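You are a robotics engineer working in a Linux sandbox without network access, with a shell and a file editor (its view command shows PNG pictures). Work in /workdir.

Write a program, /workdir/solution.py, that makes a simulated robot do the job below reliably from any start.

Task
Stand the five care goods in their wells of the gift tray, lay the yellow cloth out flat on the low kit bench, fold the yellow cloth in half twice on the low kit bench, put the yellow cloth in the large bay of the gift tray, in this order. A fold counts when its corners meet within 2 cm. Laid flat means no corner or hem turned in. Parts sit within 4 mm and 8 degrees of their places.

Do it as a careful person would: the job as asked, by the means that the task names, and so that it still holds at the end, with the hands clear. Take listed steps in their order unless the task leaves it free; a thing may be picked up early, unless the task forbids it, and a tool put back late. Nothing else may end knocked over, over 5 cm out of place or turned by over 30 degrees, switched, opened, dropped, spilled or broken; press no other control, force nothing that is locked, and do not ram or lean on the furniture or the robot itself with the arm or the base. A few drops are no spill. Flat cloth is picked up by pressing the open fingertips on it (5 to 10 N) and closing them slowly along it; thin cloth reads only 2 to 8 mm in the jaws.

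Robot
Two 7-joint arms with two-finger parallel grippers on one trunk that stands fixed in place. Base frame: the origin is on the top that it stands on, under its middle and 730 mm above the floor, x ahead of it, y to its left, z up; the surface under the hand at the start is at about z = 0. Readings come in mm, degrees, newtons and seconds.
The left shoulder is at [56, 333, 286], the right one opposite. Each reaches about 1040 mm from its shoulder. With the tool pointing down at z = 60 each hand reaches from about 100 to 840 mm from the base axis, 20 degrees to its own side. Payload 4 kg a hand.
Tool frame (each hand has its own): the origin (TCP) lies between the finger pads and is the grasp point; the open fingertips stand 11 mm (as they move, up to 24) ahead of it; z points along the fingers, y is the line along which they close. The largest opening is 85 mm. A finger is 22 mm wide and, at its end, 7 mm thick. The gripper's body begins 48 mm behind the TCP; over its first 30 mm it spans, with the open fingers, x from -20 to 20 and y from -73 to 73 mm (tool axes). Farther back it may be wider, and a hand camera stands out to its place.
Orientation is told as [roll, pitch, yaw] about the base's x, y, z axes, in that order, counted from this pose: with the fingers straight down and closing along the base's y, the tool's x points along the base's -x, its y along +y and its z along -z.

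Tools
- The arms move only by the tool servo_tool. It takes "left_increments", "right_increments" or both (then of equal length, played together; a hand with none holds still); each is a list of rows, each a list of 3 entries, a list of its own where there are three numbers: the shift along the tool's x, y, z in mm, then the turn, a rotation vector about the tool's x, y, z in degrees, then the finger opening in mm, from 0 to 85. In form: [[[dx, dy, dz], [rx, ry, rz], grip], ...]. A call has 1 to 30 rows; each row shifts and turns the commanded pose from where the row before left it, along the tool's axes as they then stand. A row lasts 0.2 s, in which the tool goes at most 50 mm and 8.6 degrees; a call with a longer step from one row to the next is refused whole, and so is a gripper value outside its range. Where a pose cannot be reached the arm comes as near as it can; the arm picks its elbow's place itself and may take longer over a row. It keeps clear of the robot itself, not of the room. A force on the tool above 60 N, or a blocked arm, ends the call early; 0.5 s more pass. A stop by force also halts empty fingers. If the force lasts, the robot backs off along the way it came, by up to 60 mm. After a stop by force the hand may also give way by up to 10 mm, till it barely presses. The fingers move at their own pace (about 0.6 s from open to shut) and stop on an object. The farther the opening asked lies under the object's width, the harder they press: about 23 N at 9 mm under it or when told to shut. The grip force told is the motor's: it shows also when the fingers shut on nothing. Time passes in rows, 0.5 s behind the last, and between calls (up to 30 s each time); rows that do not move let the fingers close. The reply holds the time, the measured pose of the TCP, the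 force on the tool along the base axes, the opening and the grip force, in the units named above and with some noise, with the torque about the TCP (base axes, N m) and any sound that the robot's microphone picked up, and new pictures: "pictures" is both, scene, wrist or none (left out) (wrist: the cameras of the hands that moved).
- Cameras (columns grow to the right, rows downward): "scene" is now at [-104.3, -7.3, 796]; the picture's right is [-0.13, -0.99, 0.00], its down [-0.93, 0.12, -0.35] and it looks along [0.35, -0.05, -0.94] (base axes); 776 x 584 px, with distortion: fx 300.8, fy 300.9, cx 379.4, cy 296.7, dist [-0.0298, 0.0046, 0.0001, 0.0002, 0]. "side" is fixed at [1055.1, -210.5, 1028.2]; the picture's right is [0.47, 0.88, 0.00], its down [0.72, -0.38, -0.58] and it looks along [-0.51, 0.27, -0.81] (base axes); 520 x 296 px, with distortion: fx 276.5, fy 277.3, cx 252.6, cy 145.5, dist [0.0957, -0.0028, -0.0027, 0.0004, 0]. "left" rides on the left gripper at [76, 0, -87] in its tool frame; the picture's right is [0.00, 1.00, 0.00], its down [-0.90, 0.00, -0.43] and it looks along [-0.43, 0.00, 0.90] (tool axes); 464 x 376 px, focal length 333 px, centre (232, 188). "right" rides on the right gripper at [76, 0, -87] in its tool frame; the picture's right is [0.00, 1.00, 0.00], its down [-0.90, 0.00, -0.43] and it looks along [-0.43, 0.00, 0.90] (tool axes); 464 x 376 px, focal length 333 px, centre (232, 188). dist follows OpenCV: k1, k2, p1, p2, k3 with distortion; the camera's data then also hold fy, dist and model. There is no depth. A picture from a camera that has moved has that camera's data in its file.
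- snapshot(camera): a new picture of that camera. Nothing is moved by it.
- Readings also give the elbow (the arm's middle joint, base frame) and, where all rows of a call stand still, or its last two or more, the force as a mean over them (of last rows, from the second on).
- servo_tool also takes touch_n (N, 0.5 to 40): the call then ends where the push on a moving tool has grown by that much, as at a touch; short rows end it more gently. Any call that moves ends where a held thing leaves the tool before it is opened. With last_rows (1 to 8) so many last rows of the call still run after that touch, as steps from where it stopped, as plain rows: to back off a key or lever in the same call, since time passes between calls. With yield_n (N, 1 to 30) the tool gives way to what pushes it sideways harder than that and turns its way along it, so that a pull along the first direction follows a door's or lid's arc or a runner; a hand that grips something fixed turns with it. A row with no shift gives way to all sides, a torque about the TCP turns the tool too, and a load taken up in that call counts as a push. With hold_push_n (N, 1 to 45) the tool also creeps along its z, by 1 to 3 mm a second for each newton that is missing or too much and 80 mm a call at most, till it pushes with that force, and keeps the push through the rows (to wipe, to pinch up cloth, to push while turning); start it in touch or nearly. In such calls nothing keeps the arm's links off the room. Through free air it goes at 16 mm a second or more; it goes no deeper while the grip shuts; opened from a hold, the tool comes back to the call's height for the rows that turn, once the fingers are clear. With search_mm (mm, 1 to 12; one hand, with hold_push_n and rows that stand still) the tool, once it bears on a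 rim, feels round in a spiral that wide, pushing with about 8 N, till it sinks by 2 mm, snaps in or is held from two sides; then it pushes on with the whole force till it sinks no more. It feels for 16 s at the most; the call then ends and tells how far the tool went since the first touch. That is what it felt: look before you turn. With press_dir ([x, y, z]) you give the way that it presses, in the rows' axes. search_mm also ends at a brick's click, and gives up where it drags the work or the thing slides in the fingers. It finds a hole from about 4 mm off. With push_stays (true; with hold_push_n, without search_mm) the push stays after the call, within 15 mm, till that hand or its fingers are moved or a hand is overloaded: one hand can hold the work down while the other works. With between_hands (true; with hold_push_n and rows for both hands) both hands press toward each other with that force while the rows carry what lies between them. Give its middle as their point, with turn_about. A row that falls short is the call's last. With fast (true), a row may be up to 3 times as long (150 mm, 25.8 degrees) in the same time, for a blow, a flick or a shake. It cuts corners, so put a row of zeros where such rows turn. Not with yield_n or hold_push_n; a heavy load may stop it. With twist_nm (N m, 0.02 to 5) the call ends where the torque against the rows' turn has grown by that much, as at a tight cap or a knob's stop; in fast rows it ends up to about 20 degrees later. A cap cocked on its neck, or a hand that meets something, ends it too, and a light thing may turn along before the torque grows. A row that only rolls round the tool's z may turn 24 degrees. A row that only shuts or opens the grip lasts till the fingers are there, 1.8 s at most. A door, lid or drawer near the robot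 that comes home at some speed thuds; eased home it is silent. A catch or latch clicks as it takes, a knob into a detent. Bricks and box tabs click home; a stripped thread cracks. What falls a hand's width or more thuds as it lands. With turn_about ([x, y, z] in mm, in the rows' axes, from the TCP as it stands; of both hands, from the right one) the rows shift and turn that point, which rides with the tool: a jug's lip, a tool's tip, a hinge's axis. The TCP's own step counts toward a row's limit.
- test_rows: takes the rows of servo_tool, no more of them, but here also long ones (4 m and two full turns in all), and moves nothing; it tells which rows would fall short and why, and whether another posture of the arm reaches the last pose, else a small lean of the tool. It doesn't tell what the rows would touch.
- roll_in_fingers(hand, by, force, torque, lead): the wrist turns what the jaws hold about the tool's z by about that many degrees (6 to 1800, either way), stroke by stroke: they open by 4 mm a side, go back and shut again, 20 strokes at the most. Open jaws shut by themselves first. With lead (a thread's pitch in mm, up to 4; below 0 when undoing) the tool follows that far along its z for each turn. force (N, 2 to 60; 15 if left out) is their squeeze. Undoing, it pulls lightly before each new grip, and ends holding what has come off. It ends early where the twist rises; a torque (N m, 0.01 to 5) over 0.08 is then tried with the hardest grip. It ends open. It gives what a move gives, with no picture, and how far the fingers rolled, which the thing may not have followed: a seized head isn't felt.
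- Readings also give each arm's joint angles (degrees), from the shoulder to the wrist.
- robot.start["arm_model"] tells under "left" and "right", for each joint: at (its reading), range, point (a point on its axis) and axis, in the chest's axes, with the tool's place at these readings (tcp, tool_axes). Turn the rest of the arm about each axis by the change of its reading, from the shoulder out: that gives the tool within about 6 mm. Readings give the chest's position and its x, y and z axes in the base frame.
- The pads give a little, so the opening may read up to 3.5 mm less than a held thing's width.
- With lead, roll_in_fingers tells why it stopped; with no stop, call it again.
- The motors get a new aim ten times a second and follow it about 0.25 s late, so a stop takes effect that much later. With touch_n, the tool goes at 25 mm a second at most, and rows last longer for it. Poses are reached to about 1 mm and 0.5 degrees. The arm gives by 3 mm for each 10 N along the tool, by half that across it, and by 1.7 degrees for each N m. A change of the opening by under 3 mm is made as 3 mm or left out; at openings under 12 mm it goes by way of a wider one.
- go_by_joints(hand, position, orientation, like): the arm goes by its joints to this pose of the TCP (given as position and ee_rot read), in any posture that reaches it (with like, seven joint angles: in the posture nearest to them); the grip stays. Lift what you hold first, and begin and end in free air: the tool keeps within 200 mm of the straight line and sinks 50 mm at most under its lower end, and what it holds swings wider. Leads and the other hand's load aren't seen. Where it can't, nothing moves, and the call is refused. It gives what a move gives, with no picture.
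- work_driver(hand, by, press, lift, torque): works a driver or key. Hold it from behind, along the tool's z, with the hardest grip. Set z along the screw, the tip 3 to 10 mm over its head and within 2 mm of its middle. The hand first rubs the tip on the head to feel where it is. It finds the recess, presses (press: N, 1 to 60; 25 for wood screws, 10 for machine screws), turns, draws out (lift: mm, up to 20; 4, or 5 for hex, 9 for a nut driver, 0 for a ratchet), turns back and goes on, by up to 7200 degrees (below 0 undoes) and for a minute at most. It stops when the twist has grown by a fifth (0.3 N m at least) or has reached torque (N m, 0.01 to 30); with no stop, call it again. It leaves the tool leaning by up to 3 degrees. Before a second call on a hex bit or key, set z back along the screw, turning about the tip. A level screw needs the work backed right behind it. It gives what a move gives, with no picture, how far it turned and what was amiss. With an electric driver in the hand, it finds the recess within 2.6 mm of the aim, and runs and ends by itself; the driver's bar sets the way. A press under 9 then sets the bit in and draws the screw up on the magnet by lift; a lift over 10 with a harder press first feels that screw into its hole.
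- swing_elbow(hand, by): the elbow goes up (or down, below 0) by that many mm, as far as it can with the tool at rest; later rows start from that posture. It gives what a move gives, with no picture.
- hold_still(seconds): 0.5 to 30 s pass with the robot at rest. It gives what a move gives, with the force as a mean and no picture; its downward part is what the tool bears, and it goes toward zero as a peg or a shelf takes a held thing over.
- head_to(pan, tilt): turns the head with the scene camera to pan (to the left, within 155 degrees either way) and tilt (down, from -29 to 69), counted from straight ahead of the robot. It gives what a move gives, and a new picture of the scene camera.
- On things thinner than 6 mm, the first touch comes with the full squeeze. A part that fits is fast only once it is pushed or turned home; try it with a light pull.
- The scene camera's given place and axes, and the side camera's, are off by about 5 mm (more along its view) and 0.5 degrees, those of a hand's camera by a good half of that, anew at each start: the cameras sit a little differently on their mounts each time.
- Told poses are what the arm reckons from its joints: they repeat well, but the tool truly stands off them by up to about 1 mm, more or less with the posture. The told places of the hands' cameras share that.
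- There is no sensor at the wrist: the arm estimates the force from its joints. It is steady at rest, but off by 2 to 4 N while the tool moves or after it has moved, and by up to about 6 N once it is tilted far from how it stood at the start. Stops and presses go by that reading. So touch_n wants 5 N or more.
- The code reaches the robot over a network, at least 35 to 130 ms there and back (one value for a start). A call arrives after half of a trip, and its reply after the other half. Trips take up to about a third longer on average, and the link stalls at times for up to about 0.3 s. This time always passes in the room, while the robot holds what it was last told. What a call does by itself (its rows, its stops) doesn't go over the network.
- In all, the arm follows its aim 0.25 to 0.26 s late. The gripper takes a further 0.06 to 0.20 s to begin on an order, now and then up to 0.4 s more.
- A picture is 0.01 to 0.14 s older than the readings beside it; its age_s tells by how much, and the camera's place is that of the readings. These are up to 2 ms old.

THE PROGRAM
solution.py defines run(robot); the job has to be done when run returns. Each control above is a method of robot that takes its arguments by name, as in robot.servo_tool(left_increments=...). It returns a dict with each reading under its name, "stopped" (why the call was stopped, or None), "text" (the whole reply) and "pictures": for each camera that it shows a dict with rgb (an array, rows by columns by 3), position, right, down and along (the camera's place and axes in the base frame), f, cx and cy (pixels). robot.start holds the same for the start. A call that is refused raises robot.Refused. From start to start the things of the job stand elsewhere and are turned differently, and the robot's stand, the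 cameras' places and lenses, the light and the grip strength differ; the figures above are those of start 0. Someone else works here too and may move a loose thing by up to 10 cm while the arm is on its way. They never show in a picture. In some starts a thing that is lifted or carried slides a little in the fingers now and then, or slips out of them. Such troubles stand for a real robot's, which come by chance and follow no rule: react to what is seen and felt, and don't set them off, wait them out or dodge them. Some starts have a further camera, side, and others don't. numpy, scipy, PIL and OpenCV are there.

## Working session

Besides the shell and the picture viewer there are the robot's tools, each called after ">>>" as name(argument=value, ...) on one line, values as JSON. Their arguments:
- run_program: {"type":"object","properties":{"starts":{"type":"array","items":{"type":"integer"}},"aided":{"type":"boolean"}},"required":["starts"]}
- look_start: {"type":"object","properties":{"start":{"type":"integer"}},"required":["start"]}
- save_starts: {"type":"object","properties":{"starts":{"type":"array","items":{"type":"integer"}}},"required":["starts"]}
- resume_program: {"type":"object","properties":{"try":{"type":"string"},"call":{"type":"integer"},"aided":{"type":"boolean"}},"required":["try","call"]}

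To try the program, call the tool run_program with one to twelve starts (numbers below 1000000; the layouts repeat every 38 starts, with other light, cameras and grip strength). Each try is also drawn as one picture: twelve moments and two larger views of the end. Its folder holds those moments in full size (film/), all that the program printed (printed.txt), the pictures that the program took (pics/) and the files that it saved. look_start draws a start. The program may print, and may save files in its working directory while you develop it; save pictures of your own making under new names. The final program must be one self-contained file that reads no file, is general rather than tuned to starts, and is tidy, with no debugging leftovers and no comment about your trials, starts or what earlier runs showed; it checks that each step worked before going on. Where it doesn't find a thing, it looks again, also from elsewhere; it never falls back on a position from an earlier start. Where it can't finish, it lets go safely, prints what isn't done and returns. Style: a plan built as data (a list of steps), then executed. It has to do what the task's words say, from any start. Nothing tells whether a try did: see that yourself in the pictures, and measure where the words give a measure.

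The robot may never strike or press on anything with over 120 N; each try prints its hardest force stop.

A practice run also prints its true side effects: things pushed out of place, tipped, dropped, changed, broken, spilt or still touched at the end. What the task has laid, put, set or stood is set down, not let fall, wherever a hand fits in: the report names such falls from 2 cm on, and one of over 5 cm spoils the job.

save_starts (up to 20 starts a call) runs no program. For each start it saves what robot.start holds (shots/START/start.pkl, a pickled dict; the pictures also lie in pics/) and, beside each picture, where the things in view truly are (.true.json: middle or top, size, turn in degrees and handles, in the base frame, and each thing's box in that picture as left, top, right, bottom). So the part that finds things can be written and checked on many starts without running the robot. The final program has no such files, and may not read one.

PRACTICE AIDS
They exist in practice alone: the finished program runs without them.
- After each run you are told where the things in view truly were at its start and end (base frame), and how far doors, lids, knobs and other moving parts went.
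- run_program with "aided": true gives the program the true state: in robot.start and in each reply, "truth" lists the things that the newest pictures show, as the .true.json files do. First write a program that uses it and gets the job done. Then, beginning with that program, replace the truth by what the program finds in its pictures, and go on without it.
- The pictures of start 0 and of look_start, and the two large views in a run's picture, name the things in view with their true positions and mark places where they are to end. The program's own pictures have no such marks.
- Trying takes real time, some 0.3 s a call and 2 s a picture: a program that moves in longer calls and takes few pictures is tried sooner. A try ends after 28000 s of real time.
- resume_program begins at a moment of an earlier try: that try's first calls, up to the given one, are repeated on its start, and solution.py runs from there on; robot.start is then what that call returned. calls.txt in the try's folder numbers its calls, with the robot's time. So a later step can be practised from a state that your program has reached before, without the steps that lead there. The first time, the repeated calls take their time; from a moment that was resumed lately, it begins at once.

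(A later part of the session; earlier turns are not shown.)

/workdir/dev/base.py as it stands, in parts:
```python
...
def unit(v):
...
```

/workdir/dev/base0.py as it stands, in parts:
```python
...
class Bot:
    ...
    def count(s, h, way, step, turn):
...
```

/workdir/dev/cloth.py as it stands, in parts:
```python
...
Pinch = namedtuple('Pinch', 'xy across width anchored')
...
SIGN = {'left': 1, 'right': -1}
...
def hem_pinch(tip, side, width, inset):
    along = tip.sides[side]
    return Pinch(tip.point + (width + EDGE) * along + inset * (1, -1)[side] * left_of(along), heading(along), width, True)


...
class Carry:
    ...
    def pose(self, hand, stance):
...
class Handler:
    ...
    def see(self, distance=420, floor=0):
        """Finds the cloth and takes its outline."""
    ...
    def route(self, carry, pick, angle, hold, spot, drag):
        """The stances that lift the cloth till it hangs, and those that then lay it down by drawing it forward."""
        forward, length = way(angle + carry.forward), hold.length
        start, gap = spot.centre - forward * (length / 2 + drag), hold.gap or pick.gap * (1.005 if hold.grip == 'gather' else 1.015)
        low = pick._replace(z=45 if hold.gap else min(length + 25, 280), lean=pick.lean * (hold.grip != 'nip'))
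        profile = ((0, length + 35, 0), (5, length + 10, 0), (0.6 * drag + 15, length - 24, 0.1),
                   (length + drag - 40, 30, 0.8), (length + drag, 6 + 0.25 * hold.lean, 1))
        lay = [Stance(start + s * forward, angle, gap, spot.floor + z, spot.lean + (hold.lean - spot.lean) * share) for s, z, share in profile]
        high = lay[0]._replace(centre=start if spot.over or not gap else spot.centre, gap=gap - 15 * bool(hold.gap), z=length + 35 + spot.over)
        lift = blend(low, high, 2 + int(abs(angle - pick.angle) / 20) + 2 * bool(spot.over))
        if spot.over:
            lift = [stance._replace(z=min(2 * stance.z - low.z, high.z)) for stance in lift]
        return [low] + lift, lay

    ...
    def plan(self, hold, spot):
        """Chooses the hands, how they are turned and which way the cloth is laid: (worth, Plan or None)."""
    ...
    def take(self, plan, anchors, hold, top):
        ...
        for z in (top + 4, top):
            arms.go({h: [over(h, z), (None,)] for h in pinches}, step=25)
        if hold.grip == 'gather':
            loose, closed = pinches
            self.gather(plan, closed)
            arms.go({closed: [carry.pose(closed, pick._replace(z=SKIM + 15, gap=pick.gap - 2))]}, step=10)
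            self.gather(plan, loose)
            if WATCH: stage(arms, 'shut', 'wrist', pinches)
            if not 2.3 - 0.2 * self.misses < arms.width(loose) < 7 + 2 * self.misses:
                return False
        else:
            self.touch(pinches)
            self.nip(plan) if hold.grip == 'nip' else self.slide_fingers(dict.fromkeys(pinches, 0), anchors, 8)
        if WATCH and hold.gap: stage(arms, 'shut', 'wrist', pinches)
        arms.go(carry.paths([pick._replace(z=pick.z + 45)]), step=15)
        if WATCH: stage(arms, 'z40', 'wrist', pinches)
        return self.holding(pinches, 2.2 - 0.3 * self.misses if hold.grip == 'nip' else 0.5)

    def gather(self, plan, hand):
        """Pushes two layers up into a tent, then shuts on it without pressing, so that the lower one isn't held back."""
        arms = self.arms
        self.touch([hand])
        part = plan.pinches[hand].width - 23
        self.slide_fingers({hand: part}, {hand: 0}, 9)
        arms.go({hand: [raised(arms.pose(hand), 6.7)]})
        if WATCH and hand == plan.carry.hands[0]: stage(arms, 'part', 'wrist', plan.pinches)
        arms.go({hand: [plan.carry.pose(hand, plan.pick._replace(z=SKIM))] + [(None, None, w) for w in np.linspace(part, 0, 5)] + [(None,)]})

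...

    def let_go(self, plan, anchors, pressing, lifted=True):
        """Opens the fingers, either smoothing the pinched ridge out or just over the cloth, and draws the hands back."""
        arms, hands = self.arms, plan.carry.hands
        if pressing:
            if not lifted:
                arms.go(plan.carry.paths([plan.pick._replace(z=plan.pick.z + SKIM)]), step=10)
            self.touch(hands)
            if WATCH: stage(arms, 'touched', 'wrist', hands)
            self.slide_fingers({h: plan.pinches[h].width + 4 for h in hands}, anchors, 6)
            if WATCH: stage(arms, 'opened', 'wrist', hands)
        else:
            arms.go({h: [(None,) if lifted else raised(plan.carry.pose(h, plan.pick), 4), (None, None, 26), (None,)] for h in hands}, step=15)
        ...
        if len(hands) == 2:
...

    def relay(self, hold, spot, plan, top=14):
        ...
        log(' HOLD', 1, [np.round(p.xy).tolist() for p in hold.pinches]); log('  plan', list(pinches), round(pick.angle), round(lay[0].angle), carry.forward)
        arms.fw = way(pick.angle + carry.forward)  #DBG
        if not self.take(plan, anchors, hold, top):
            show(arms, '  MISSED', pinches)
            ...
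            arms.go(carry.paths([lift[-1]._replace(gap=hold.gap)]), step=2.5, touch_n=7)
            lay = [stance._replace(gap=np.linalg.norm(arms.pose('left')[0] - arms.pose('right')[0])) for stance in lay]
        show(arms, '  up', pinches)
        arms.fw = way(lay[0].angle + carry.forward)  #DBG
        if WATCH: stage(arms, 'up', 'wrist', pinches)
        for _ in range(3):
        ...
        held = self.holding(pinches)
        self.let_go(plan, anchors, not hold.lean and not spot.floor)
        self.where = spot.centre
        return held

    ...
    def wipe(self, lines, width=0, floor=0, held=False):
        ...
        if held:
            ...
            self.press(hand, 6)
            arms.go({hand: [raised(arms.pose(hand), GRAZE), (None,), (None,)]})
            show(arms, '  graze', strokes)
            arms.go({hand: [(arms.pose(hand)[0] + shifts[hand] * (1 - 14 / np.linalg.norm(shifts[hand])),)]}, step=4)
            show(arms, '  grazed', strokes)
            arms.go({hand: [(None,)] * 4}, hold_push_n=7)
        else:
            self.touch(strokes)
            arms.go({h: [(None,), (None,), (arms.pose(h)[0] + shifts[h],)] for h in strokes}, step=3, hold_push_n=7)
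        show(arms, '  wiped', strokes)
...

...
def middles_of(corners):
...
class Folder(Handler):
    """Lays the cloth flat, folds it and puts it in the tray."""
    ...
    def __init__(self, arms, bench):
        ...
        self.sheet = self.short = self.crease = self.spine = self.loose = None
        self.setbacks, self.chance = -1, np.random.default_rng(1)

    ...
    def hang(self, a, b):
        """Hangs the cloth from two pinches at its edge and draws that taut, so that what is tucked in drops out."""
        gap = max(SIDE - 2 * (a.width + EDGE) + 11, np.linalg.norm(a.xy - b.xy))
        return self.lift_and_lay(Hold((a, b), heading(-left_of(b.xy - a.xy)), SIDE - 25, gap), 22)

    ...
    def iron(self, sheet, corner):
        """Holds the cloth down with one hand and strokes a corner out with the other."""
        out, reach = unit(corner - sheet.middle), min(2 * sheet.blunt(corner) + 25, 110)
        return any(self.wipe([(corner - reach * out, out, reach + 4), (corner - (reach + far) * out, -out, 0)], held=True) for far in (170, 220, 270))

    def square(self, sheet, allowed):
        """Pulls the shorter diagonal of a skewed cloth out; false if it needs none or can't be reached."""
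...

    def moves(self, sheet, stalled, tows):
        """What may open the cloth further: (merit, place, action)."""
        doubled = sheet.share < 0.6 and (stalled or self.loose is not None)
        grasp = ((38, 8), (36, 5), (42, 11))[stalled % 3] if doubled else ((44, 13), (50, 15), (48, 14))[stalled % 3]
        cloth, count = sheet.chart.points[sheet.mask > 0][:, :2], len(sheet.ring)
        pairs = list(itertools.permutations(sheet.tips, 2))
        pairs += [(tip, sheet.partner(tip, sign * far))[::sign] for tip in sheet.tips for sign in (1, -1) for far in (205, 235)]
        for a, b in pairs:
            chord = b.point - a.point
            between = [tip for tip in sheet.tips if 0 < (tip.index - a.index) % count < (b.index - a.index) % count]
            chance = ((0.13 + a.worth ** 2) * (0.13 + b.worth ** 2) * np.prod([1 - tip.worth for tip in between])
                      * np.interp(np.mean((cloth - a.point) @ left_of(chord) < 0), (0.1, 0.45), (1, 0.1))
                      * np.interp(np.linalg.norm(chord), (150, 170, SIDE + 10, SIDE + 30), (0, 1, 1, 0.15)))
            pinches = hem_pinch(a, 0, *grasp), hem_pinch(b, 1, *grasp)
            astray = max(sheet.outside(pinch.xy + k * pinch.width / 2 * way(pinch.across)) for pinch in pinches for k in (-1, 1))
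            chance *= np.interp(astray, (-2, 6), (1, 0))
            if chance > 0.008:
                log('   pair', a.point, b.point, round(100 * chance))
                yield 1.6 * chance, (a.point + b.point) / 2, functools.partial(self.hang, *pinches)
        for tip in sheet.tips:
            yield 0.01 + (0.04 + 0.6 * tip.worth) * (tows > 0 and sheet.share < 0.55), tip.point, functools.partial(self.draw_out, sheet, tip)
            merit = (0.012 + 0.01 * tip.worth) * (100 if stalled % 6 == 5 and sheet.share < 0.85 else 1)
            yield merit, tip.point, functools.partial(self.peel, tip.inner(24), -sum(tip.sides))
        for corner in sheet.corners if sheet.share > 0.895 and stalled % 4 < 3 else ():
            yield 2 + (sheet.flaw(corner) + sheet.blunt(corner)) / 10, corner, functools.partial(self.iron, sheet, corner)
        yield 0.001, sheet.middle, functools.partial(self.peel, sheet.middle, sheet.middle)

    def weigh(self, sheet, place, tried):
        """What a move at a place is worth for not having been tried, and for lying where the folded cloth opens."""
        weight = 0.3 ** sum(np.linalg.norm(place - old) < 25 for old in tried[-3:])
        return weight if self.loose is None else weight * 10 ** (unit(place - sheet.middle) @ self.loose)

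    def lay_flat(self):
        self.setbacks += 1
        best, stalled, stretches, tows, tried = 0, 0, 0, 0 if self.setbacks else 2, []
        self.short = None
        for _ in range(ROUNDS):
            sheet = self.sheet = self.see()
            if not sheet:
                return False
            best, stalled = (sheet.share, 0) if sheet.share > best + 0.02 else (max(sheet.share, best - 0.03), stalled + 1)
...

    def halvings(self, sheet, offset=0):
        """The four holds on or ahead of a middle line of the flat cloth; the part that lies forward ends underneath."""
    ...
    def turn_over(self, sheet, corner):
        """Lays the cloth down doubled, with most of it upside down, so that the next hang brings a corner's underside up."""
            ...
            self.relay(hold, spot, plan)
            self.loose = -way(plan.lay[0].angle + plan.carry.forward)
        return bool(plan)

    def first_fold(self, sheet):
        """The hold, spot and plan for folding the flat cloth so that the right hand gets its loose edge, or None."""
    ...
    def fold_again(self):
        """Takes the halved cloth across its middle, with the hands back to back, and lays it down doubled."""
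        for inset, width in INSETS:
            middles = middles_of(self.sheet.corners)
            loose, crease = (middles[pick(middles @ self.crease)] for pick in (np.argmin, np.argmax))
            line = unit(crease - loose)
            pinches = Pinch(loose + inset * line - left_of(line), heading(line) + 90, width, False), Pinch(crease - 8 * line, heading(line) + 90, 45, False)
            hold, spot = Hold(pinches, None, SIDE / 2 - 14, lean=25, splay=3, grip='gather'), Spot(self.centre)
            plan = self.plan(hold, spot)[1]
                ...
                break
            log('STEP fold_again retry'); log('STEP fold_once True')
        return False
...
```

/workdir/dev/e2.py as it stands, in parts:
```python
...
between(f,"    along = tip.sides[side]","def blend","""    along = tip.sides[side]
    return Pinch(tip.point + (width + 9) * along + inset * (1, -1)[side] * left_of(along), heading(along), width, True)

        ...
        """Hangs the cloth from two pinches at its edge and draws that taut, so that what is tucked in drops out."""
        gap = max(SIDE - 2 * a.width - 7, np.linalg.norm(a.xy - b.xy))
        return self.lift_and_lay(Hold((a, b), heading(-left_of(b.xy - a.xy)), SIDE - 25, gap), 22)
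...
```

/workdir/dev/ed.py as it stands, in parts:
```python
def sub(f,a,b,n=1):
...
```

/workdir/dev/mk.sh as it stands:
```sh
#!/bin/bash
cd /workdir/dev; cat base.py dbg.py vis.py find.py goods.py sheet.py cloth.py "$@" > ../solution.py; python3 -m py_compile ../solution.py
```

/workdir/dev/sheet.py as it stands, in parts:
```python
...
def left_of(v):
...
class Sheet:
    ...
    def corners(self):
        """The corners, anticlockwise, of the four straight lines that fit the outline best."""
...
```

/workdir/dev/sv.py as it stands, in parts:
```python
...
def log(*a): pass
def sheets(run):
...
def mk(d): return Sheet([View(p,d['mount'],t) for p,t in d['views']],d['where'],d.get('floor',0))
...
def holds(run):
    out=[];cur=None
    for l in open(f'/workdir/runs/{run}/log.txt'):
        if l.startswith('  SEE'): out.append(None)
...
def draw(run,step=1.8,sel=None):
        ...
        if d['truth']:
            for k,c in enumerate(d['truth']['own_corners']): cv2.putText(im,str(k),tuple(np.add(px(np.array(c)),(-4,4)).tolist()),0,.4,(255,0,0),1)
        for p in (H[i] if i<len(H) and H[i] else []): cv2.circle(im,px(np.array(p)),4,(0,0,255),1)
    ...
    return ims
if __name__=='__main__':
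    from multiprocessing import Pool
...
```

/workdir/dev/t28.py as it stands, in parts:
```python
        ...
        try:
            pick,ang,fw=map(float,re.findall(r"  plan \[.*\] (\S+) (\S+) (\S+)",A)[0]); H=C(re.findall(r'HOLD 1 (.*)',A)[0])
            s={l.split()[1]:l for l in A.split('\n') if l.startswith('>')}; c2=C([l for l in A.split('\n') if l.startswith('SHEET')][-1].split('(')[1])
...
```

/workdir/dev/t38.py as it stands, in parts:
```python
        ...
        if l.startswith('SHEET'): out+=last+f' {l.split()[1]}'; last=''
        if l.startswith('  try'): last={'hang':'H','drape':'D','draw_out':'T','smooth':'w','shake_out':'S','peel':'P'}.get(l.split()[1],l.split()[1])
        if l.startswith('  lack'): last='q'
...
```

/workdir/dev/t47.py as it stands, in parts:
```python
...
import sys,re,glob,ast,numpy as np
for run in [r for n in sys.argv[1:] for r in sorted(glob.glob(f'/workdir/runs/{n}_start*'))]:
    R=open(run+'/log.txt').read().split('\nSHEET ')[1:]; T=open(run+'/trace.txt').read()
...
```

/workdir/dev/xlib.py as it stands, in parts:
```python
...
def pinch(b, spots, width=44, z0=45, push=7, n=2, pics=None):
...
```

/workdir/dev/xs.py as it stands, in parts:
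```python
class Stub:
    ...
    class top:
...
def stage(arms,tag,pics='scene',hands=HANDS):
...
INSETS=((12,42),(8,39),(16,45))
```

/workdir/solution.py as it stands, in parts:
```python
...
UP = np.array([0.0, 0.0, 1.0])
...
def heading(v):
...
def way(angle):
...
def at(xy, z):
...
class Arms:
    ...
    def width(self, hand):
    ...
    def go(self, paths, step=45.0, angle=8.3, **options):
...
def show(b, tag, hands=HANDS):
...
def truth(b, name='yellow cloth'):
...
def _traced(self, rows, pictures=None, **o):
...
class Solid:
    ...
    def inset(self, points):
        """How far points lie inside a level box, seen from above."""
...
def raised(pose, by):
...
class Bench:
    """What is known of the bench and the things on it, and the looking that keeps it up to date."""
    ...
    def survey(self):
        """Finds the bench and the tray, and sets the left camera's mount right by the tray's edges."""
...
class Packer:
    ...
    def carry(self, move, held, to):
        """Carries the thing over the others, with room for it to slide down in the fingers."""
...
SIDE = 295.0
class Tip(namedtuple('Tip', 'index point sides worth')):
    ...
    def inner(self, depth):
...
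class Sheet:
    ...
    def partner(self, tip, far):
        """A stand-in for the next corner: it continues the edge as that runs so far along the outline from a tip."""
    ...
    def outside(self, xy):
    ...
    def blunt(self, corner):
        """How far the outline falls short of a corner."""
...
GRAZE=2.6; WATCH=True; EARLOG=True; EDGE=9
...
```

View /workdir/dev/a.png

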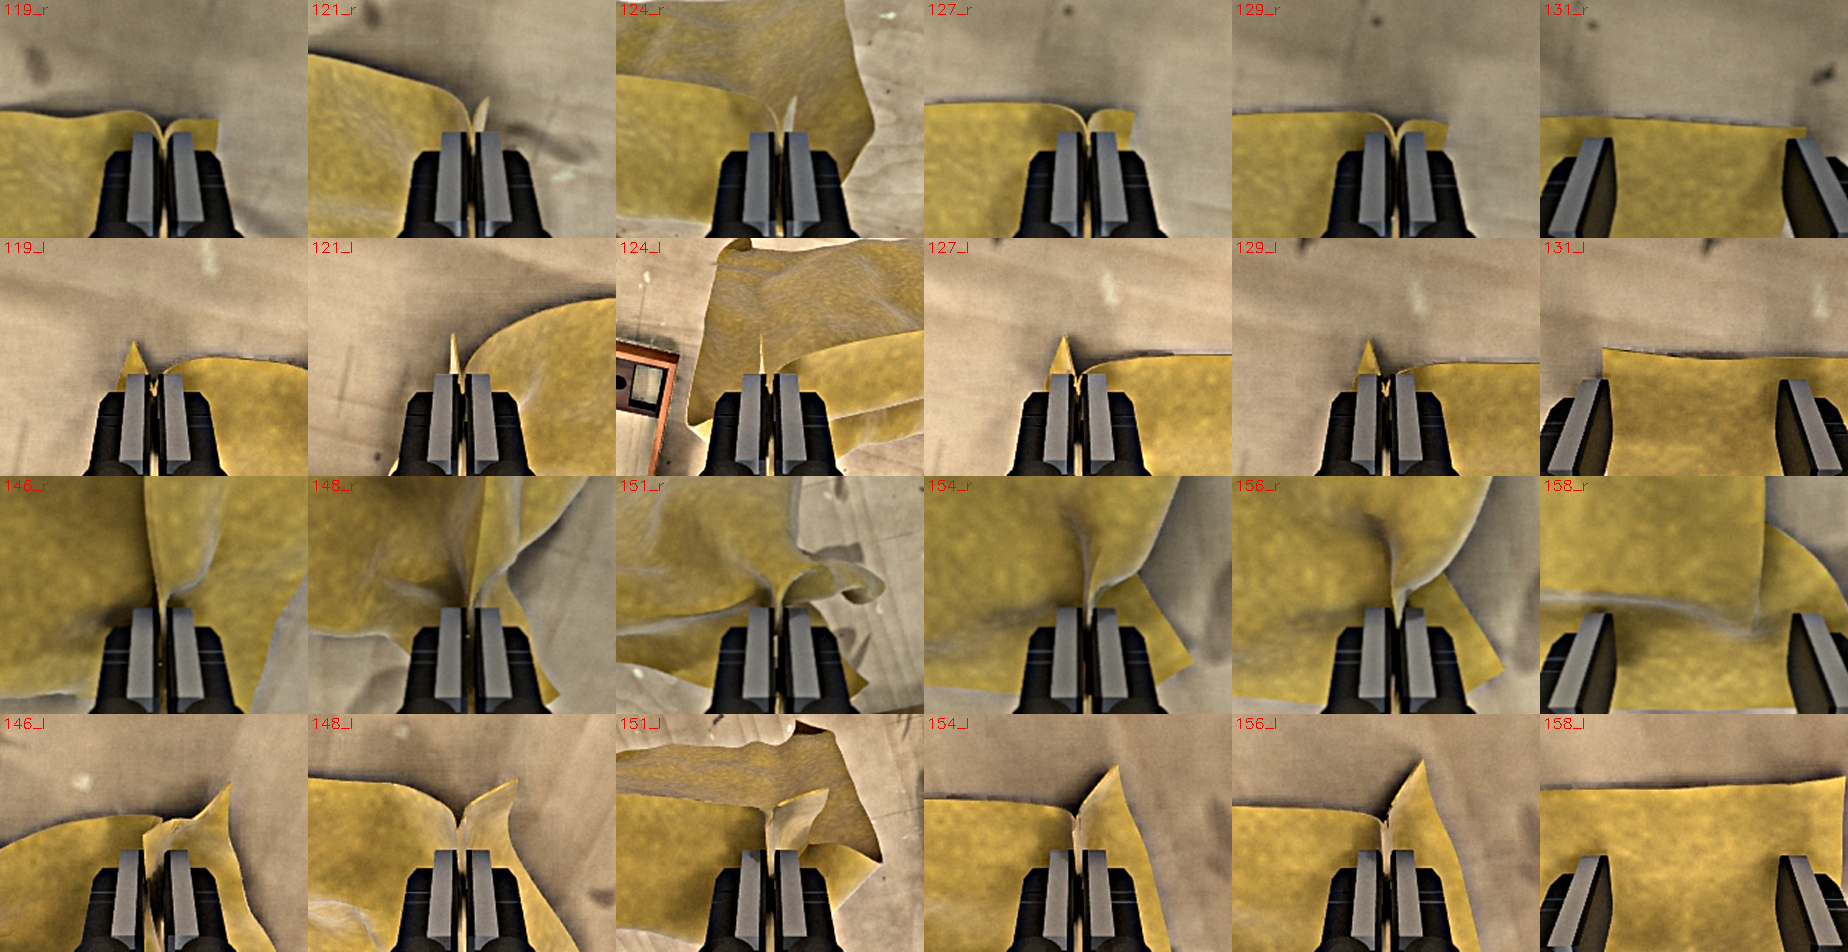

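```bash
cd /workdir/dev; export OMP_NUM_THREADS=1
cat > t54.py <<'E'
from sv import *
def one(run):
    out=[]
    T=open(f'/workdir/runs/{run}/log.txt').read(); i=T.find('STEP fold_once True')
    if i<0: return out
    n=T[:i].count('  SEE')-1; d=sheets(run)[n]; sh=mk(d); C=np.array(d['truth']['own_corners'])
    if not .45<sh.share<.52: return out
    M=middles_of(sh.corners); k=np.linalg.norm(M-C[:,:2].mean(0),axis=1).argmin(); loose,crease=M[k],M[k-2]; line=unit(crease-loose); u=-left_of(line)
    if np.linalg.norm(loose-crease)>170: return out
    x=(C[:,:2]-loose)@u; pos=np.flatnonzero(x>0); neg=np.flatnonzero(x<0)
    tp,bp=pos[np.argsort(-C[pos,2])]; tn,bn=neg[np.argsort(-C[neg,2])]
    L=np.linalg.norm(sh.corners[k]-sh.corners[k-1]); Lc=np.linalg.norm(sh.corners[k-2]-sh.corners[k-3])
    skew=(loose-crease)@unit(sh.corners[k-2]-sh.corners[k-3]); skew*=np.sign(u@(sh.corners[k-2]-sh.corners[k-3]))
    pl=re.findall(r"  plan \[.*\] (\S+) (\S+) (\S+)",T[:i])[-1]
    return [(run,pl[1:],'top+',tp,'top %.1f bot %.1f L %.1f Lc %.1f skew %.1f'%((x[tp]+x[tn])/2,(x[bp]+x[bn])/2,L,Lc,skew))]
if __name__=='__main__':
    from multiprocessing import Pool
    runs=[r.split('/')[-1] for n in sys.argv[1:] for r in sorted(glob.glob(f'/workdir/runs/{n}_start*'))]
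    for r in Pool(2).map(one,runs):
        for x in r: print(*x)
E
python t54.py 028 029 030 031
```

```text
028_start0 ('165', '-90') top+ 0 top 1.8 bot -1.5 L 294.9 Lc 296.1 skew -2.1
028_start14 ('165', '-90') top+ 0 top 0.3 bot -2.4 L 293.4 Lc 296.7 skew 0.1
028_start17 ('165', '-90') top+ 2 top 3.5 bot 0.7 L 295.7 Lc 295.2 skew -0.5
028_start22 ('75', '-90') top+ 2 top 1.2 bot -1.7 L 295.7 Lc 294.6 skew 2.4
028_start25 ('165', '90') top+ 1 top 0.4 bot 0.3 L 296.1 Lc 297.5 skew -0.7
028_start27 ('165', '90') top+ 1 top -0.6 bot -1.0 L 293.7 Lc 296.4 skew -2.3
028_start30 ('165', '90') top+ 1 top -0.3 bot -1.2 L 293.9 Lc 298.4 skew -0.5
028_start36 ('165', '-90') top+ 0 top -1.2 bot -1.4 L 291.8 Lc 297.2 skew 0.4
028_start37 ('165', '-90') top+ 0 top -0.4 bot -1.5 L 294.1 Lc 298.4 skew -1.3
028_start4 ('165', '-90') top+ 0 top -0.6 bot 4.4 L 297.2 Lc 293.1 skew -3.2
028_start5 ('165', '90') top+ 3 top -3.1 bot 2.4 L 295.2 Lc 296.1 skew 1.6
028_start7 ('75', '-90') top+ 2 top -1.4 bot 2.4 L 298.1 Lc 295.4 skew 2.4
029_start13 ('165', '-90') top+ 2 top 3.9 bot -1.3 L 292.9 Lc 297.4 skew -1.8
029_start15 ('75', '-90') top+ 3 top -2.3 bot -1.1 L 298.5 Lc 294.6 skew 1.0
029_start16 ('75', '-90') top+ 2 top 0.7 bot -2.3 L 299.3 Lc 292.2 skew 1.8
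029_start18 ('165', '-90') top+ 0 top 1.7 bot 1.7 L 295.1 Lc 296.2 skew -0.0
029_start19 ('75', '-90') top+ 2 top 3.7 bot -0.3 L 294.4 Lc 296.9 skew -0.4
029_start21 ('165', '-90') top+ 0 top 0.3 bot -0.5 L 295.2 Lc 296.3 skew -0.7
029_start23 ('75', '-90') top+ 2 top 1.0 bot -0.0 L 297.1 Lc 294.3 skew 1.3
029_start26 ('165', '90') top+ 0 top 2.8 bot -2.7 L 296.4 Lc 298.1 skew -2.0
029_start28 ('165', '90') top+ 1 top -0.2 bot 1.6 L 292.1 Lc 298.3 skew -1.6
029_start29 ('165', '-90') top+ 0 top -0.3 bot -2.1 L 292.2 Lc 297.7 skew 1.1
029_start31 ('165', '90') top+ 1 top -2.2 bot 3.5 L 298.3 Lc 291.3 skew 1.8
030_start10 ('165', '-90.0') top+ 2 top 1.3 bot -0.5 L 297.5 Lc 293.7 skew 0.3
030_start11 ('165', '-90.0') top+ 2 top 3.0 bot -0.3 L 294.4 Lc 298.7 skew -3.2
030_start2 ('165', '-90.0') top+ 2 top 2.6 bot -3.9 L 301.5 Lc 296.0 skew -3.5
030_start20 ('165', '90.0') top+ 2 top 2.1 bot -0.6 L 295.5 Lc 295.4 skew -1.3
030_start24 ('165', '-90.0') top+ 3 top 1.8 bot -3.7 L 300.7 Lc 294.6 skew -0.3
030_start3 ('165', '-90.0') top+ 0 top -0.8 bot 0.2 L 292.6 Lc 297.6 skew 0.2
030_start32 ('165', '-90.0') top+ 2 top 0.7 bot -2.1 L 294.1 Lc 296.1 skew -1.8
030_start33 ('165', '-90.0') top+ 2 top 3.5 bot -1.7 L 298.2 Lc 296.4 skew -1.6
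030_start34 ('165', '-90.0') top+ 2 top 5.9 bot -2.1 L 298.7 Lc 297.0 skew -2.0
030_start6 ('165', '-90.0') top+ 0 top -1.3 bot -1.2 L 291.2 Lc 296.8 skew -3.0
030_start9 ('165', '-90.0') top+ 2 top 1.7 bot -2.5 L 296.7 Lc 296.4 skew -2.0
031_start2 ('165', '-90.0') top+ 2 top 2.4 bot -1.5 L 294.4 Lc 297.9 skew -1.3
031_start20 ('165', '-90.0') top+ 0 top 1.4 bot -2.5 L 297.4 Lc 296.3 skew -0.2
031_start24 ('165', '-90.0') top+ 3 top -2.3 bot -0.3 L 292.0 Lc 296.9 skew -2.3
031_start25 ('165', '-90.0') top+ 0 top 0.8 bot -2.7 L 293.7 Lc 297.3 skew -1.0
031_start33 ('165', '-90.0') top+ 2 top 3.4 bot -3.2 L 300.1 Lc 297.8 skew -1.3
031_start34 ('165', '-90.0') top+ 0 top -0.5 bot -3.9 L 292.4 Lc 294.4 skew 0.4
031_start35 ('165', '-90.0') top+ 0 top 2.0 bot -0.3 L 294.8 Lc 294.2 skew -0.1
031_start4 ('165', '-90.0') top+ 0 top -0.0 bot 3.9 L 293.0 Lc 295.9 skew -1.2
031_start7 ('165', '-90.0') top+ 2 top 1.1 bot -1.4 L 296.6 Lc 295.6 skew -0.9
```

```bash
cd /workdir/dev; python - <<'E'
from ed import *
f='cloth.py'
sub(f,'(width + EDGE) * along','(width + 9) * along')
sub(f,'gap = max(SIDE - 2 * (a.width + EDGE) + 11,','gap = max(SIDE - 2 * a.width - 7,')
sub(f,'''        start, gap = spot.centre - forward * (length / 2 + drag), hold''','''        start, gap = spot.centre - forward * (length / 2 + drag + 15 * bool(hold.gap)), hold''')
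sub(f,'''            lay = [stance._replace(gap=np.linalg.norm(arms.pose('left')[0] - arms.pose('right')[0])) for stance in lay]
''','''            lay = [stance._replace(gap=np.linalg.norm(arms.pose('left')[0] - arms.pose('right')[0])) for stance in lay]
            # The corners dangle under the outer fingers; landing inward sweeps them out.
            lay[-1:] = [lay[-1]._replace(z=21)] * 2 + [lay[-1]._replace(z=z, gap=lay[-1].gap - slack) for z, slack in ((16, 4), (11, 12), (5, 20))]
''')
sub(f,'''        self.let_go(plan, anchors, not hold.lean and not spot.floor)
''','''        pulls = {h: at(28 * way(lay[0].angle + carry.forward) + 10 * SIGN[h] * way(lay[0].angle), 0) for h in pinches if hold.gap}
        self.let_go(plan, anchors, not hold.lean and not spot.floor, pulls=pulls)
''')
sub(f,'''    def let_go(self, plan, anchors, pressing, lifted=True):''','''    def let_go(self, plan, anchors, pressing, lifted=True, pulls=None):''')
sub(f,'''            if WATCH: stage(arms, 'touched', 'wrist', hands)
''','')
sub(f,'''            if WATCH: stage(arms, 'opened', 'wrist', hands)
''','''            if pulls:
                arms.go({h: [(None,), (arms.pose(h)[0] + pulls[h],)] for h in hands}, step=5, hold_push_n=6)
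''')
sub(f,'''        if WATCH and hold.gap: stage(arms, 'shut', 'wrist', pinches)
''','')
sub(f,'''        arms.fw = way(lay[0].angle + carry.forward)  #DBG
''','')
sub(f,'''        arms.fw = way(pick.angle + carry.forward)  #DBG
''','')
sub(f,'''            if not 2.3 - 0.2 * self.misses < arms.width(loose) < 7 + 2 * self.misses:''','''            if not 2.3 < arms.width(loose) < 7:''')
sub(f,'part = plan.pinches[hand].width - 23','part = plan.pinches[hand].width - 24')
sub(f,'''            arms.go({hand: [raised(arms.pose(hand), GRAZE), (None,), (None,)]})
            show(arms, '  graze', strokes)
            arms.go({hand: [(arms.pose(hand)[0] + shifts[hand] * (1 - 14 / np.linalg.norm(shifts[hand])),)]}, step=4)
            show(arms, '  grazed', strokes)
            arms.go({hand: [(None,)] * 4}, hold_push_n=7)
''','''            p = arms.pose(hand)[0] + 2.6 * UP
            arms.go({hand: [(p,), (None,), (p + shifts[hand],)]}, step=4)
            show(arms, '  grazed', strokes)
            arms.go({hand: [(None,)] * 18}, hold_push_n=7)
''')
sub(f,'(corner - reach * out, out, reach + 4)','(corner - reach * out, out, reach - 7)')
sub(f,'''        for inset, width in INSETS:
            middles = middles_of(self.sheet.corners)
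            loose, crease = (middles[pick(middles @ self.crease)] for pick in (np.argmin, np.argmax))
            line = unit(crease - loose)
            pinches = Pinch(loose + inset * line - left_of(line), heading(line) + 90, width, False), Pinch(crease - 8 * line, heading(line) + 90, 45, False)
''','''        for inset in (15, 20):
            corners, middles = self.sheet.corners, middles_of(self.sheet.corners)
            k = (middles @ self.crease).argmin()
            loose, crease, line = middles[k], middles[k - 2], unit(middles[k - 2] - middles[k])
            # Layers that have slid along each other lengthen the loose edge; the pinch follows the upper one.
            slid = np.clip(0.4 * (np.linalg.norm(corners[k] - corners[k - 1]) - SIDE + 3), 0, 3.5)
            pinches = tuple(Pinch(p, heading(line) + 90, 46, False) for p in (loose + inset * line - slid * left_of(line), crease - 7 * line))
''')
between(f,'    def moves(self','    def halvings(','''    def moves(self, sheet, stalled, tows):
        """What may open the cloth further: (merit, place, action)."""
        doubled = sheet.share < 0.6 and (stalled or self.loose is not None)
        grasp = ((38, 8), (36, 5), (42, 11))[stalled % 3] if doubled else ((44, 13), (50, 15), (48, 14))[stalled % 3]
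        cloth, count = sheet.chart.points[sheet.mask > 0][:, :2], len(sheet.ring)
        pairs = list(itertools.permutations(sheet.tips, 2))
        pairs += [(tip, sheet.partner(tip, sign * far))[::sign] for tip in sheet.tips for sign in (1, -1) for far in (205, 235)]
        for a, b in pairs:
            chord = b.point - a.point
            between = [tip for tip in sheet.tips if 0 < (tip.index - a.index) % count < (b.index - a.index) % count]
            chance = ((0.13 + a.worth ** 2) * (0.13 + b.worth ** 2) * np.prod([1 - tip.worth for tip in between])
                      * np.interp(np.mean((cloth - a.point) @ left_of(chord) < 0), (0.1, 0.45), (1, 0.1))
                      * np.interp(np.linalg.norm(chord), (150, 170, SIDE + 10, SIDE + 30), (0, 1, 1, 0.15)))
            pinches = hem_pinch(a, 0, *grasp), hem_pinch(b, 1, *grasp)
            astray = max(sheet.outside(pinch.xy + k * pinch.width / 2 * way(pinch.across)) for pinch in pinches for k in (-1, 1))
            chance *= np.interp(astray, (-2, 6), (1, 0))
            if chance > 0.008:
                log('   pair', a.point, b.point, round(100 * chance))
                yield 1.6 * chance, (a.point + b.point) / 2, functools.partial(self.hang, *pinches)
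        for tip in sheet.tips:
            yield 0.01 + (0.04 + 0.6 * tip.worth) * (tows > 0 and sheet.share < 0.55), tip.point, functools.partial(self.draw_out, sheet, tip)
            merit = (0.012 + 0.01 * tip.worth) * (100 if stalled % 6 == 5 and sheet.share < 0.85 else 1)
            yield merit, tip.point, functools.partial(self.peel, tip.inner(24), -sum(tip.sides))
        yield 0.001, sheet.middle, functools.partial(self.peel, sheet.middle, sheet.middle)

    def open_further(self, sheet, stalled, tows, tried):
        """Makes the most promising move that is in reach; places just tried count less, the folded cloth's open side more."""
        moves = []
        for merit, place, action in self.moves(sheet, stalled, tows):
            merit *= 0.3 ** sum(np.linalg.norm(place - old) < 25 for old in tried[-3:]) * self.chance.uniform(1, 1 + 0.5 * (stalled > 1))
            moves.append((merit if self.loose is None else merit * 10 ** (unit(place - sheet.middle) @ self.loose), place, action))
        self.short = self.loose = None
        for merit, place, action in sorted(moves, key=lambda move: -move[0]):
            log('  try', action.func.__name__, round(100 * merit))
            if action():
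                tried.append(place)
                return

    def mend(self, sheet, mended):
        """Strokes the worst corner out, or turns the cloth over if that was tried in vain; false if neither may help."""
        corner = max(sheet.corners, key=lambda corner: sheet.blunt(corner) + 0.8 * sheet.flaw(corner))
        before = [blunt for place, blunt in mended if np.linalg.norm(place - corner) < 40]
        mended.append((corner, sheet.blunt(corner)))
        if not before or (len(before) < 3 and sheet.blunt(corner) < before[-1] - 3):
            log('  try iron', len(before))
            return self.iron(sheet, corner)
        if 14 < sheet.blunt(corner) < 32 and self.turns < 1 + self.setbacks + (len(before) > 1):
            log('  try turn_over')
            self.turns += 1
            mended.clear()
            return self.turn_over(sheet, corner)
        return False

    def lay_flat(self):
        self.setbacks += 1
        best, stalled, stretches, tried, mended = 0, 0, 0, [], []
        self.short = None
        for count in range(ROUNDS):
            sheet = self.sheet = self.see()
            if not sheet:
                return False
            best, stalled = (sheet.share, 0) if sheet.share > best + 0.02 else (max(sheet.share, best - 0.03), stalled + 1)
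            flaw, misfit = max(map(sheet.flaw, sheet.corners)), sheet.misfit(SIDE - 8, SIDE - 8)
            log(' misfit', np.array(misfit), np.array(list(map(sheet.flaw, sheet.corners))), stalled)
            spread = sheet.share > 0.885
            if spread and misfit[0] < 16 + stalled and max(misfit[1:]) < 14 and flaw < 15 + 2 * stalled:
                if self.square(sheet, 9 + 6 * stretches):
                    stretches += 1
                    continue
                spread = self.first_fold(sheet) and self.bench.top.inset(np.pad(sheet.corners, ((0, 0), (0, 1)))).min() > 0
                if spread and flaw < 11 + 1.5 * stalled and misfit[1] < 7 + min(stalled + len(mended), 5):
                    return True
            if not (spread and self.mend(sheet, mended)):
                self.open_further(sheet, stalled, count < 2 and not self.setbacks, tried)
                stretches, mended = 0, []
        return False

''')
sub(f,'''        self.setbacks, self.chance = -1, np.random.default_rng(1)''','''        self.setbacks, self.turns, self.chance = -1, 0, np.random.default_rng(1)''')
sub(f,'(0.04 + 0.6 * tip.worth) * (tows > 0 and sheet.share < 0.55)','(0.04 + 0.6 * tip.worth) * (tows and sheet.share < 0.55)')
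sub(f,'''            self.loose = -way(plan.lay[0].angle + plan.carry.forward)
        return bool(plan)''','''            self.short, self.loose = None, -way(plan.lay[0].angle + plan.carry.forward)
        return bool(plan)''')
sub(f,'''            arms.go({h: [(None,), (None,), (arms.pose(h)[0] + shifts[h],)] for h in strokes}, step=3, hold_push_n=7)''','''            arms.go({h: [(None,), (None,), (arms.pose(h)[0] + shifts[h],)] + [(None,)] * 15 * bool(floor) for h in strokes}, step=3, hold_push_n=7)''')
sub('t38.py',"'smooth':'w'","'smooth':'w','iron':'i','turn_over':'F'")
E
cat > x7.py <<'E'
def run(robot):
    global WATCH,ROUNDS
    arms=Arms(robot); log('V',0)
    bench=Bench(arms); bench.survey(); f=Folder(arms,bench); out=[]
    steps=(f.lay_flat,f.fold_once,f.fold_again,f.pack); i=0
    while i<4 and arms.now['clock']<560+100*bool(i):
        WATCH=i==2; step=steps[i]; ROUNDS=max(3,min(14,int((620-arms.now['clock'])/36)))
        ok=step(); log('STEP',step.__name__,ok,arms.now['clock'],_traced.n)
        t=truth(arms)
        if t:
            C=np.array(t['own_corners']); D=np.sort(np.linalg.norm(C[:,None]-C,axis=-1),axis=1)
            out.append(f"{'LABP'[i]}{round(D[:,1 if i==1 else 3].max()) if i else int(arms.now['clock'])}{'' if ok else '!'}")
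        i=i+1 if ok else 0
    print(*out)
E
./mk.sh xs.py starts.py x7.py; cat mock.py t22.py t50.py; python -m pyflakes ../solution.py 2>/dev/null | head
```

```text
import os; os.makedirs('/tmp/mock',exist_ok=True)
from sv import *
import sv,time
from truth import load
class Rb:
    class Refused(Exception): pass
    def __init__(s,d): s.start=d; s.now=dict(d); s.now['stopped']=None; s.now['pictures']={}
    def servo_tool(s,touch_n=None,**k):
        n=s.now=dict(s.now)
        for h in HANDS:
            rows=k.get(h+'_increments')
            if not rows: continue
            p,R=np.array(n[h+'_position'],float),rpy(*n[h+'_ee_rot']); n['clock']+=.2*len(rows)/(1+('left_increments' in k and 'right_increments' in k))
            for d,r,g in rows:
                assert np.linalg.norm(d)<=(150 if k.get('fast') else 50) and np.linalg.norm(r)<=8.6 and 0<=g<=85,(d,r,g)
                p=p+R@d; R=R@turn(r); p[2]=max(p[2],24)
            n[h+'_position']=p.tolist(); n[h+'_ee_rot']=Rotation.from_matrix(R@DOWN).as_euler('xyz',degrees=True).tolist(); n[h+'_gripper_width']=max(g,3)
            j=list(n[h+'_joint angles']); j[6]=s.arms.posture(h,p,R).roll*SIGN[h]; n[h+'_joint angles']=j
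        return n
def setup(s):
    d,T=load(s); rb=Rb(d); arms=rb.arms=Arms(rb); b=Bench(arms); v=View(d['pictures']['scene']); b.top=find_bench(v)
    c=np.array([322,371.]) if s not in (6,18,20,31,34) else np.array([286,336.]); b.tray=at(c,0),turn([0,0,45]); b.note_heap([v],c,520)
    for k in GOODS: b.goods[k]=b.well(k)
    os.chdir('/tmp/mock'); return Folder(arms,b)
def loud(*a):
    if not a[0].startswith(('   tip','   aim','   touch','   shut')): print(*[np.round(x,1) if isinstance(x,(float,np.ndarray)) else x for x in a])
class Fake:
    def __init__(s,c,a,l,w): s.corners=np.array([c+way(a)*x*w/2+way(a+90)*y*l/2 for x,y in ((1,1),(-1,1),(-1,-1),(1,-1))]); s.middle=c
    def misfit(s,*a): return 0,0,0
    def flaw(s,c): return 0
from mock import *
sv.stage=lambda *a:np.zeros((4,3)); sv.WATCH=True; sv.log=loud; sv.show=lambda *a:0
Fake.blunt=lambda s,c:3; Fake.share=.25
for s,a in ((0,10),(6,50)):
    F=setup(s); F.setbacks=0; F.sheet=Fake(F.centre,a,288,288); t=time.time(); F.square(F.sheet,9); F.smooth(F.sheet,F.sheet.corners[0],0)
    F.see=lambda *a:Fake(F.centre,heading(F.crease),295,147); print(F.fold_once(),time.time()-t); S1=F.sheet
    F.sheet=S1; F.see=lambda *a:Fake(F.centre,heading(F.spine),147,147); print(F.fold_again(),F.loose,F.spine,time.time()-t); S=F.sheet; S.views=0
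    sv.Sheet=lambda *a:S; bay=(F.bench.tray[0]+F.bench.tray[1]@[0,35,0])[:2]
    F.see=lambda *a:Fake(bay,45,147,147)
    print(F.pack(),F.loose)
    print([F.peel(bay+80*way(a),way(a)) for a in (0,90,180,270)],F.peel(np.array([650,380.]),way(0)),F.peel(F.centre,way(200)),time.time()-t)
from mock import *
sv.stage=lambda *a:np.zeros((4,3)); sv.show=lambda *a:0
sv.WATCH=False; sv.ROUNDS=1
run,i=sys.argv[1],int(sys.argv[2]); F=setup(int(run.split('start')[1])); d=sheets(run)[i]
sv.log=lambda *a:print(*[np.round(x) if isinstance(x,(float,np.ndarray)) else x for x in a]); sh=mk(d); F.see=lambda *a:sh; print(d['truth']['own_corners']); F.lay_flat()
```

```bash
cd /workdir/dev; export OMP_NUM_THREADS=1; sed -i 's/F.smooth(F.sheet,F.sheet.corners\[0\],0)/[F.iron(F.sheet,c) for c in F.sheet.corners]; print([F.turn_over(F.sheet,c) for c in F.sheet.corners])/' t22.py; python t22.py 2>&1 | cut -c1-120 | tail -60; python t50.py 031_start1 4 | grep -v tip | tail -8;  python t50.py 031_start1 5 | grep -v tip | tail
```

```text
  lack 9.9
 HOLD 1 [[295.0, -187.0], [495.0, 97.0]]
  plan wipe 6.8
 HOLD 1 [[494.0, 96.0], [397.0, -43.0]]
  plan wipe 10.1
 HOLD 1 [[254.0, 54.0], [393.0, -43.0]]
  plan wipe 10.2
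 HOLD 1 [[296.0, -186.0], [393.0, -47.0]]
  plan wipe 2.9
 HOLD 1 [[536.0, -144.0], [397.0, -47.0]]
  plan wipe 10.1
  plan 408.3 [['left', 'right'], 10, 135, -90.0, 150]
  plan 165.3 [['right', 'left'], 100, 150, 90.0, 60]
 HOLD 1 [[510.0, 50.0], [254.0, 5.0]]
  plan ['left', 'right'] 10 135 -90.0
  plan 408.3 [['left', 'right'], 10, 135, -90.0, 150]
  plan 564.7 [['left', 'right'], 100, 135, -90.0, 150]
 HOLD 1 [[300.0, 70.0], [345.0, -186.0]]
  plan ['left', 'right'] 100 135 -90.0
  plan 564.7 [['left', 'right'], 100, 135, -90.0, 150]
  plan 0 None
 HOLD 1 [[300.0, 70.0], [345.0, -186.0]]
  plan ['left', 'right'] 100 135 -90.0
  plan 0 None
  plan 165.3 [['right', 'left'], 100, 150, 90.0, 60]
 HOLD 1 [[490.0, -160.0], [445.0, 96.0]]
  plan ['right', 'left'] 100 150 90.0
[True, True, True, True]
  plan 727.0 [['right', 'left'], 190, 165, 90.0, 100]
Traceback (most recent call last):
  File "/workdir/dev/t22.py", line 6, in <module>
    F.see=lambda *a:Fake(F.centre,heading(F.crease),295,147); print(F.fold_once(),time.time()-t); S1=F.sheet
                                                                    ~~~~~~~~~~~^^
  File "<string>", line 1846, in fold_once
  File "<string>", line 1834, in first_fold
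ValueError: matmul: Input operand 0 does not have enough dimensions (has 0, gufunc core with signature (n?,k),(k,m?)->(n
   pair [ 453. -248.] [576. -24.] 12
   pair [ 453. -248.] [592.  -0.] 12
   pair [ 248. -147.] [ 453. -248.] 12
   pair [ 220. -136.] [ 453. -248.] 12
  try hang 172
  plan 581.0 [['right', 'left'], 157, 150, -90.0, 60]
 HOLD 1 [[542.0, 23.0], [379.0, 94.0]]
  plan ['right', 'left'] 157 150 -90.0
[[588.0, 17.0, 1.0], [339.0, 124.0, 1.0], [188.0, -94.0, 3.0], [440.0, -233.0, 3.0]]
 misfit [ 4. 20. 12.] [2. 6. 6. 4.] 0
  try iron 0
 HOLD 1 [[347.0, 96.0], [394.0, -67.0]]
  plan wipe 10.0
```

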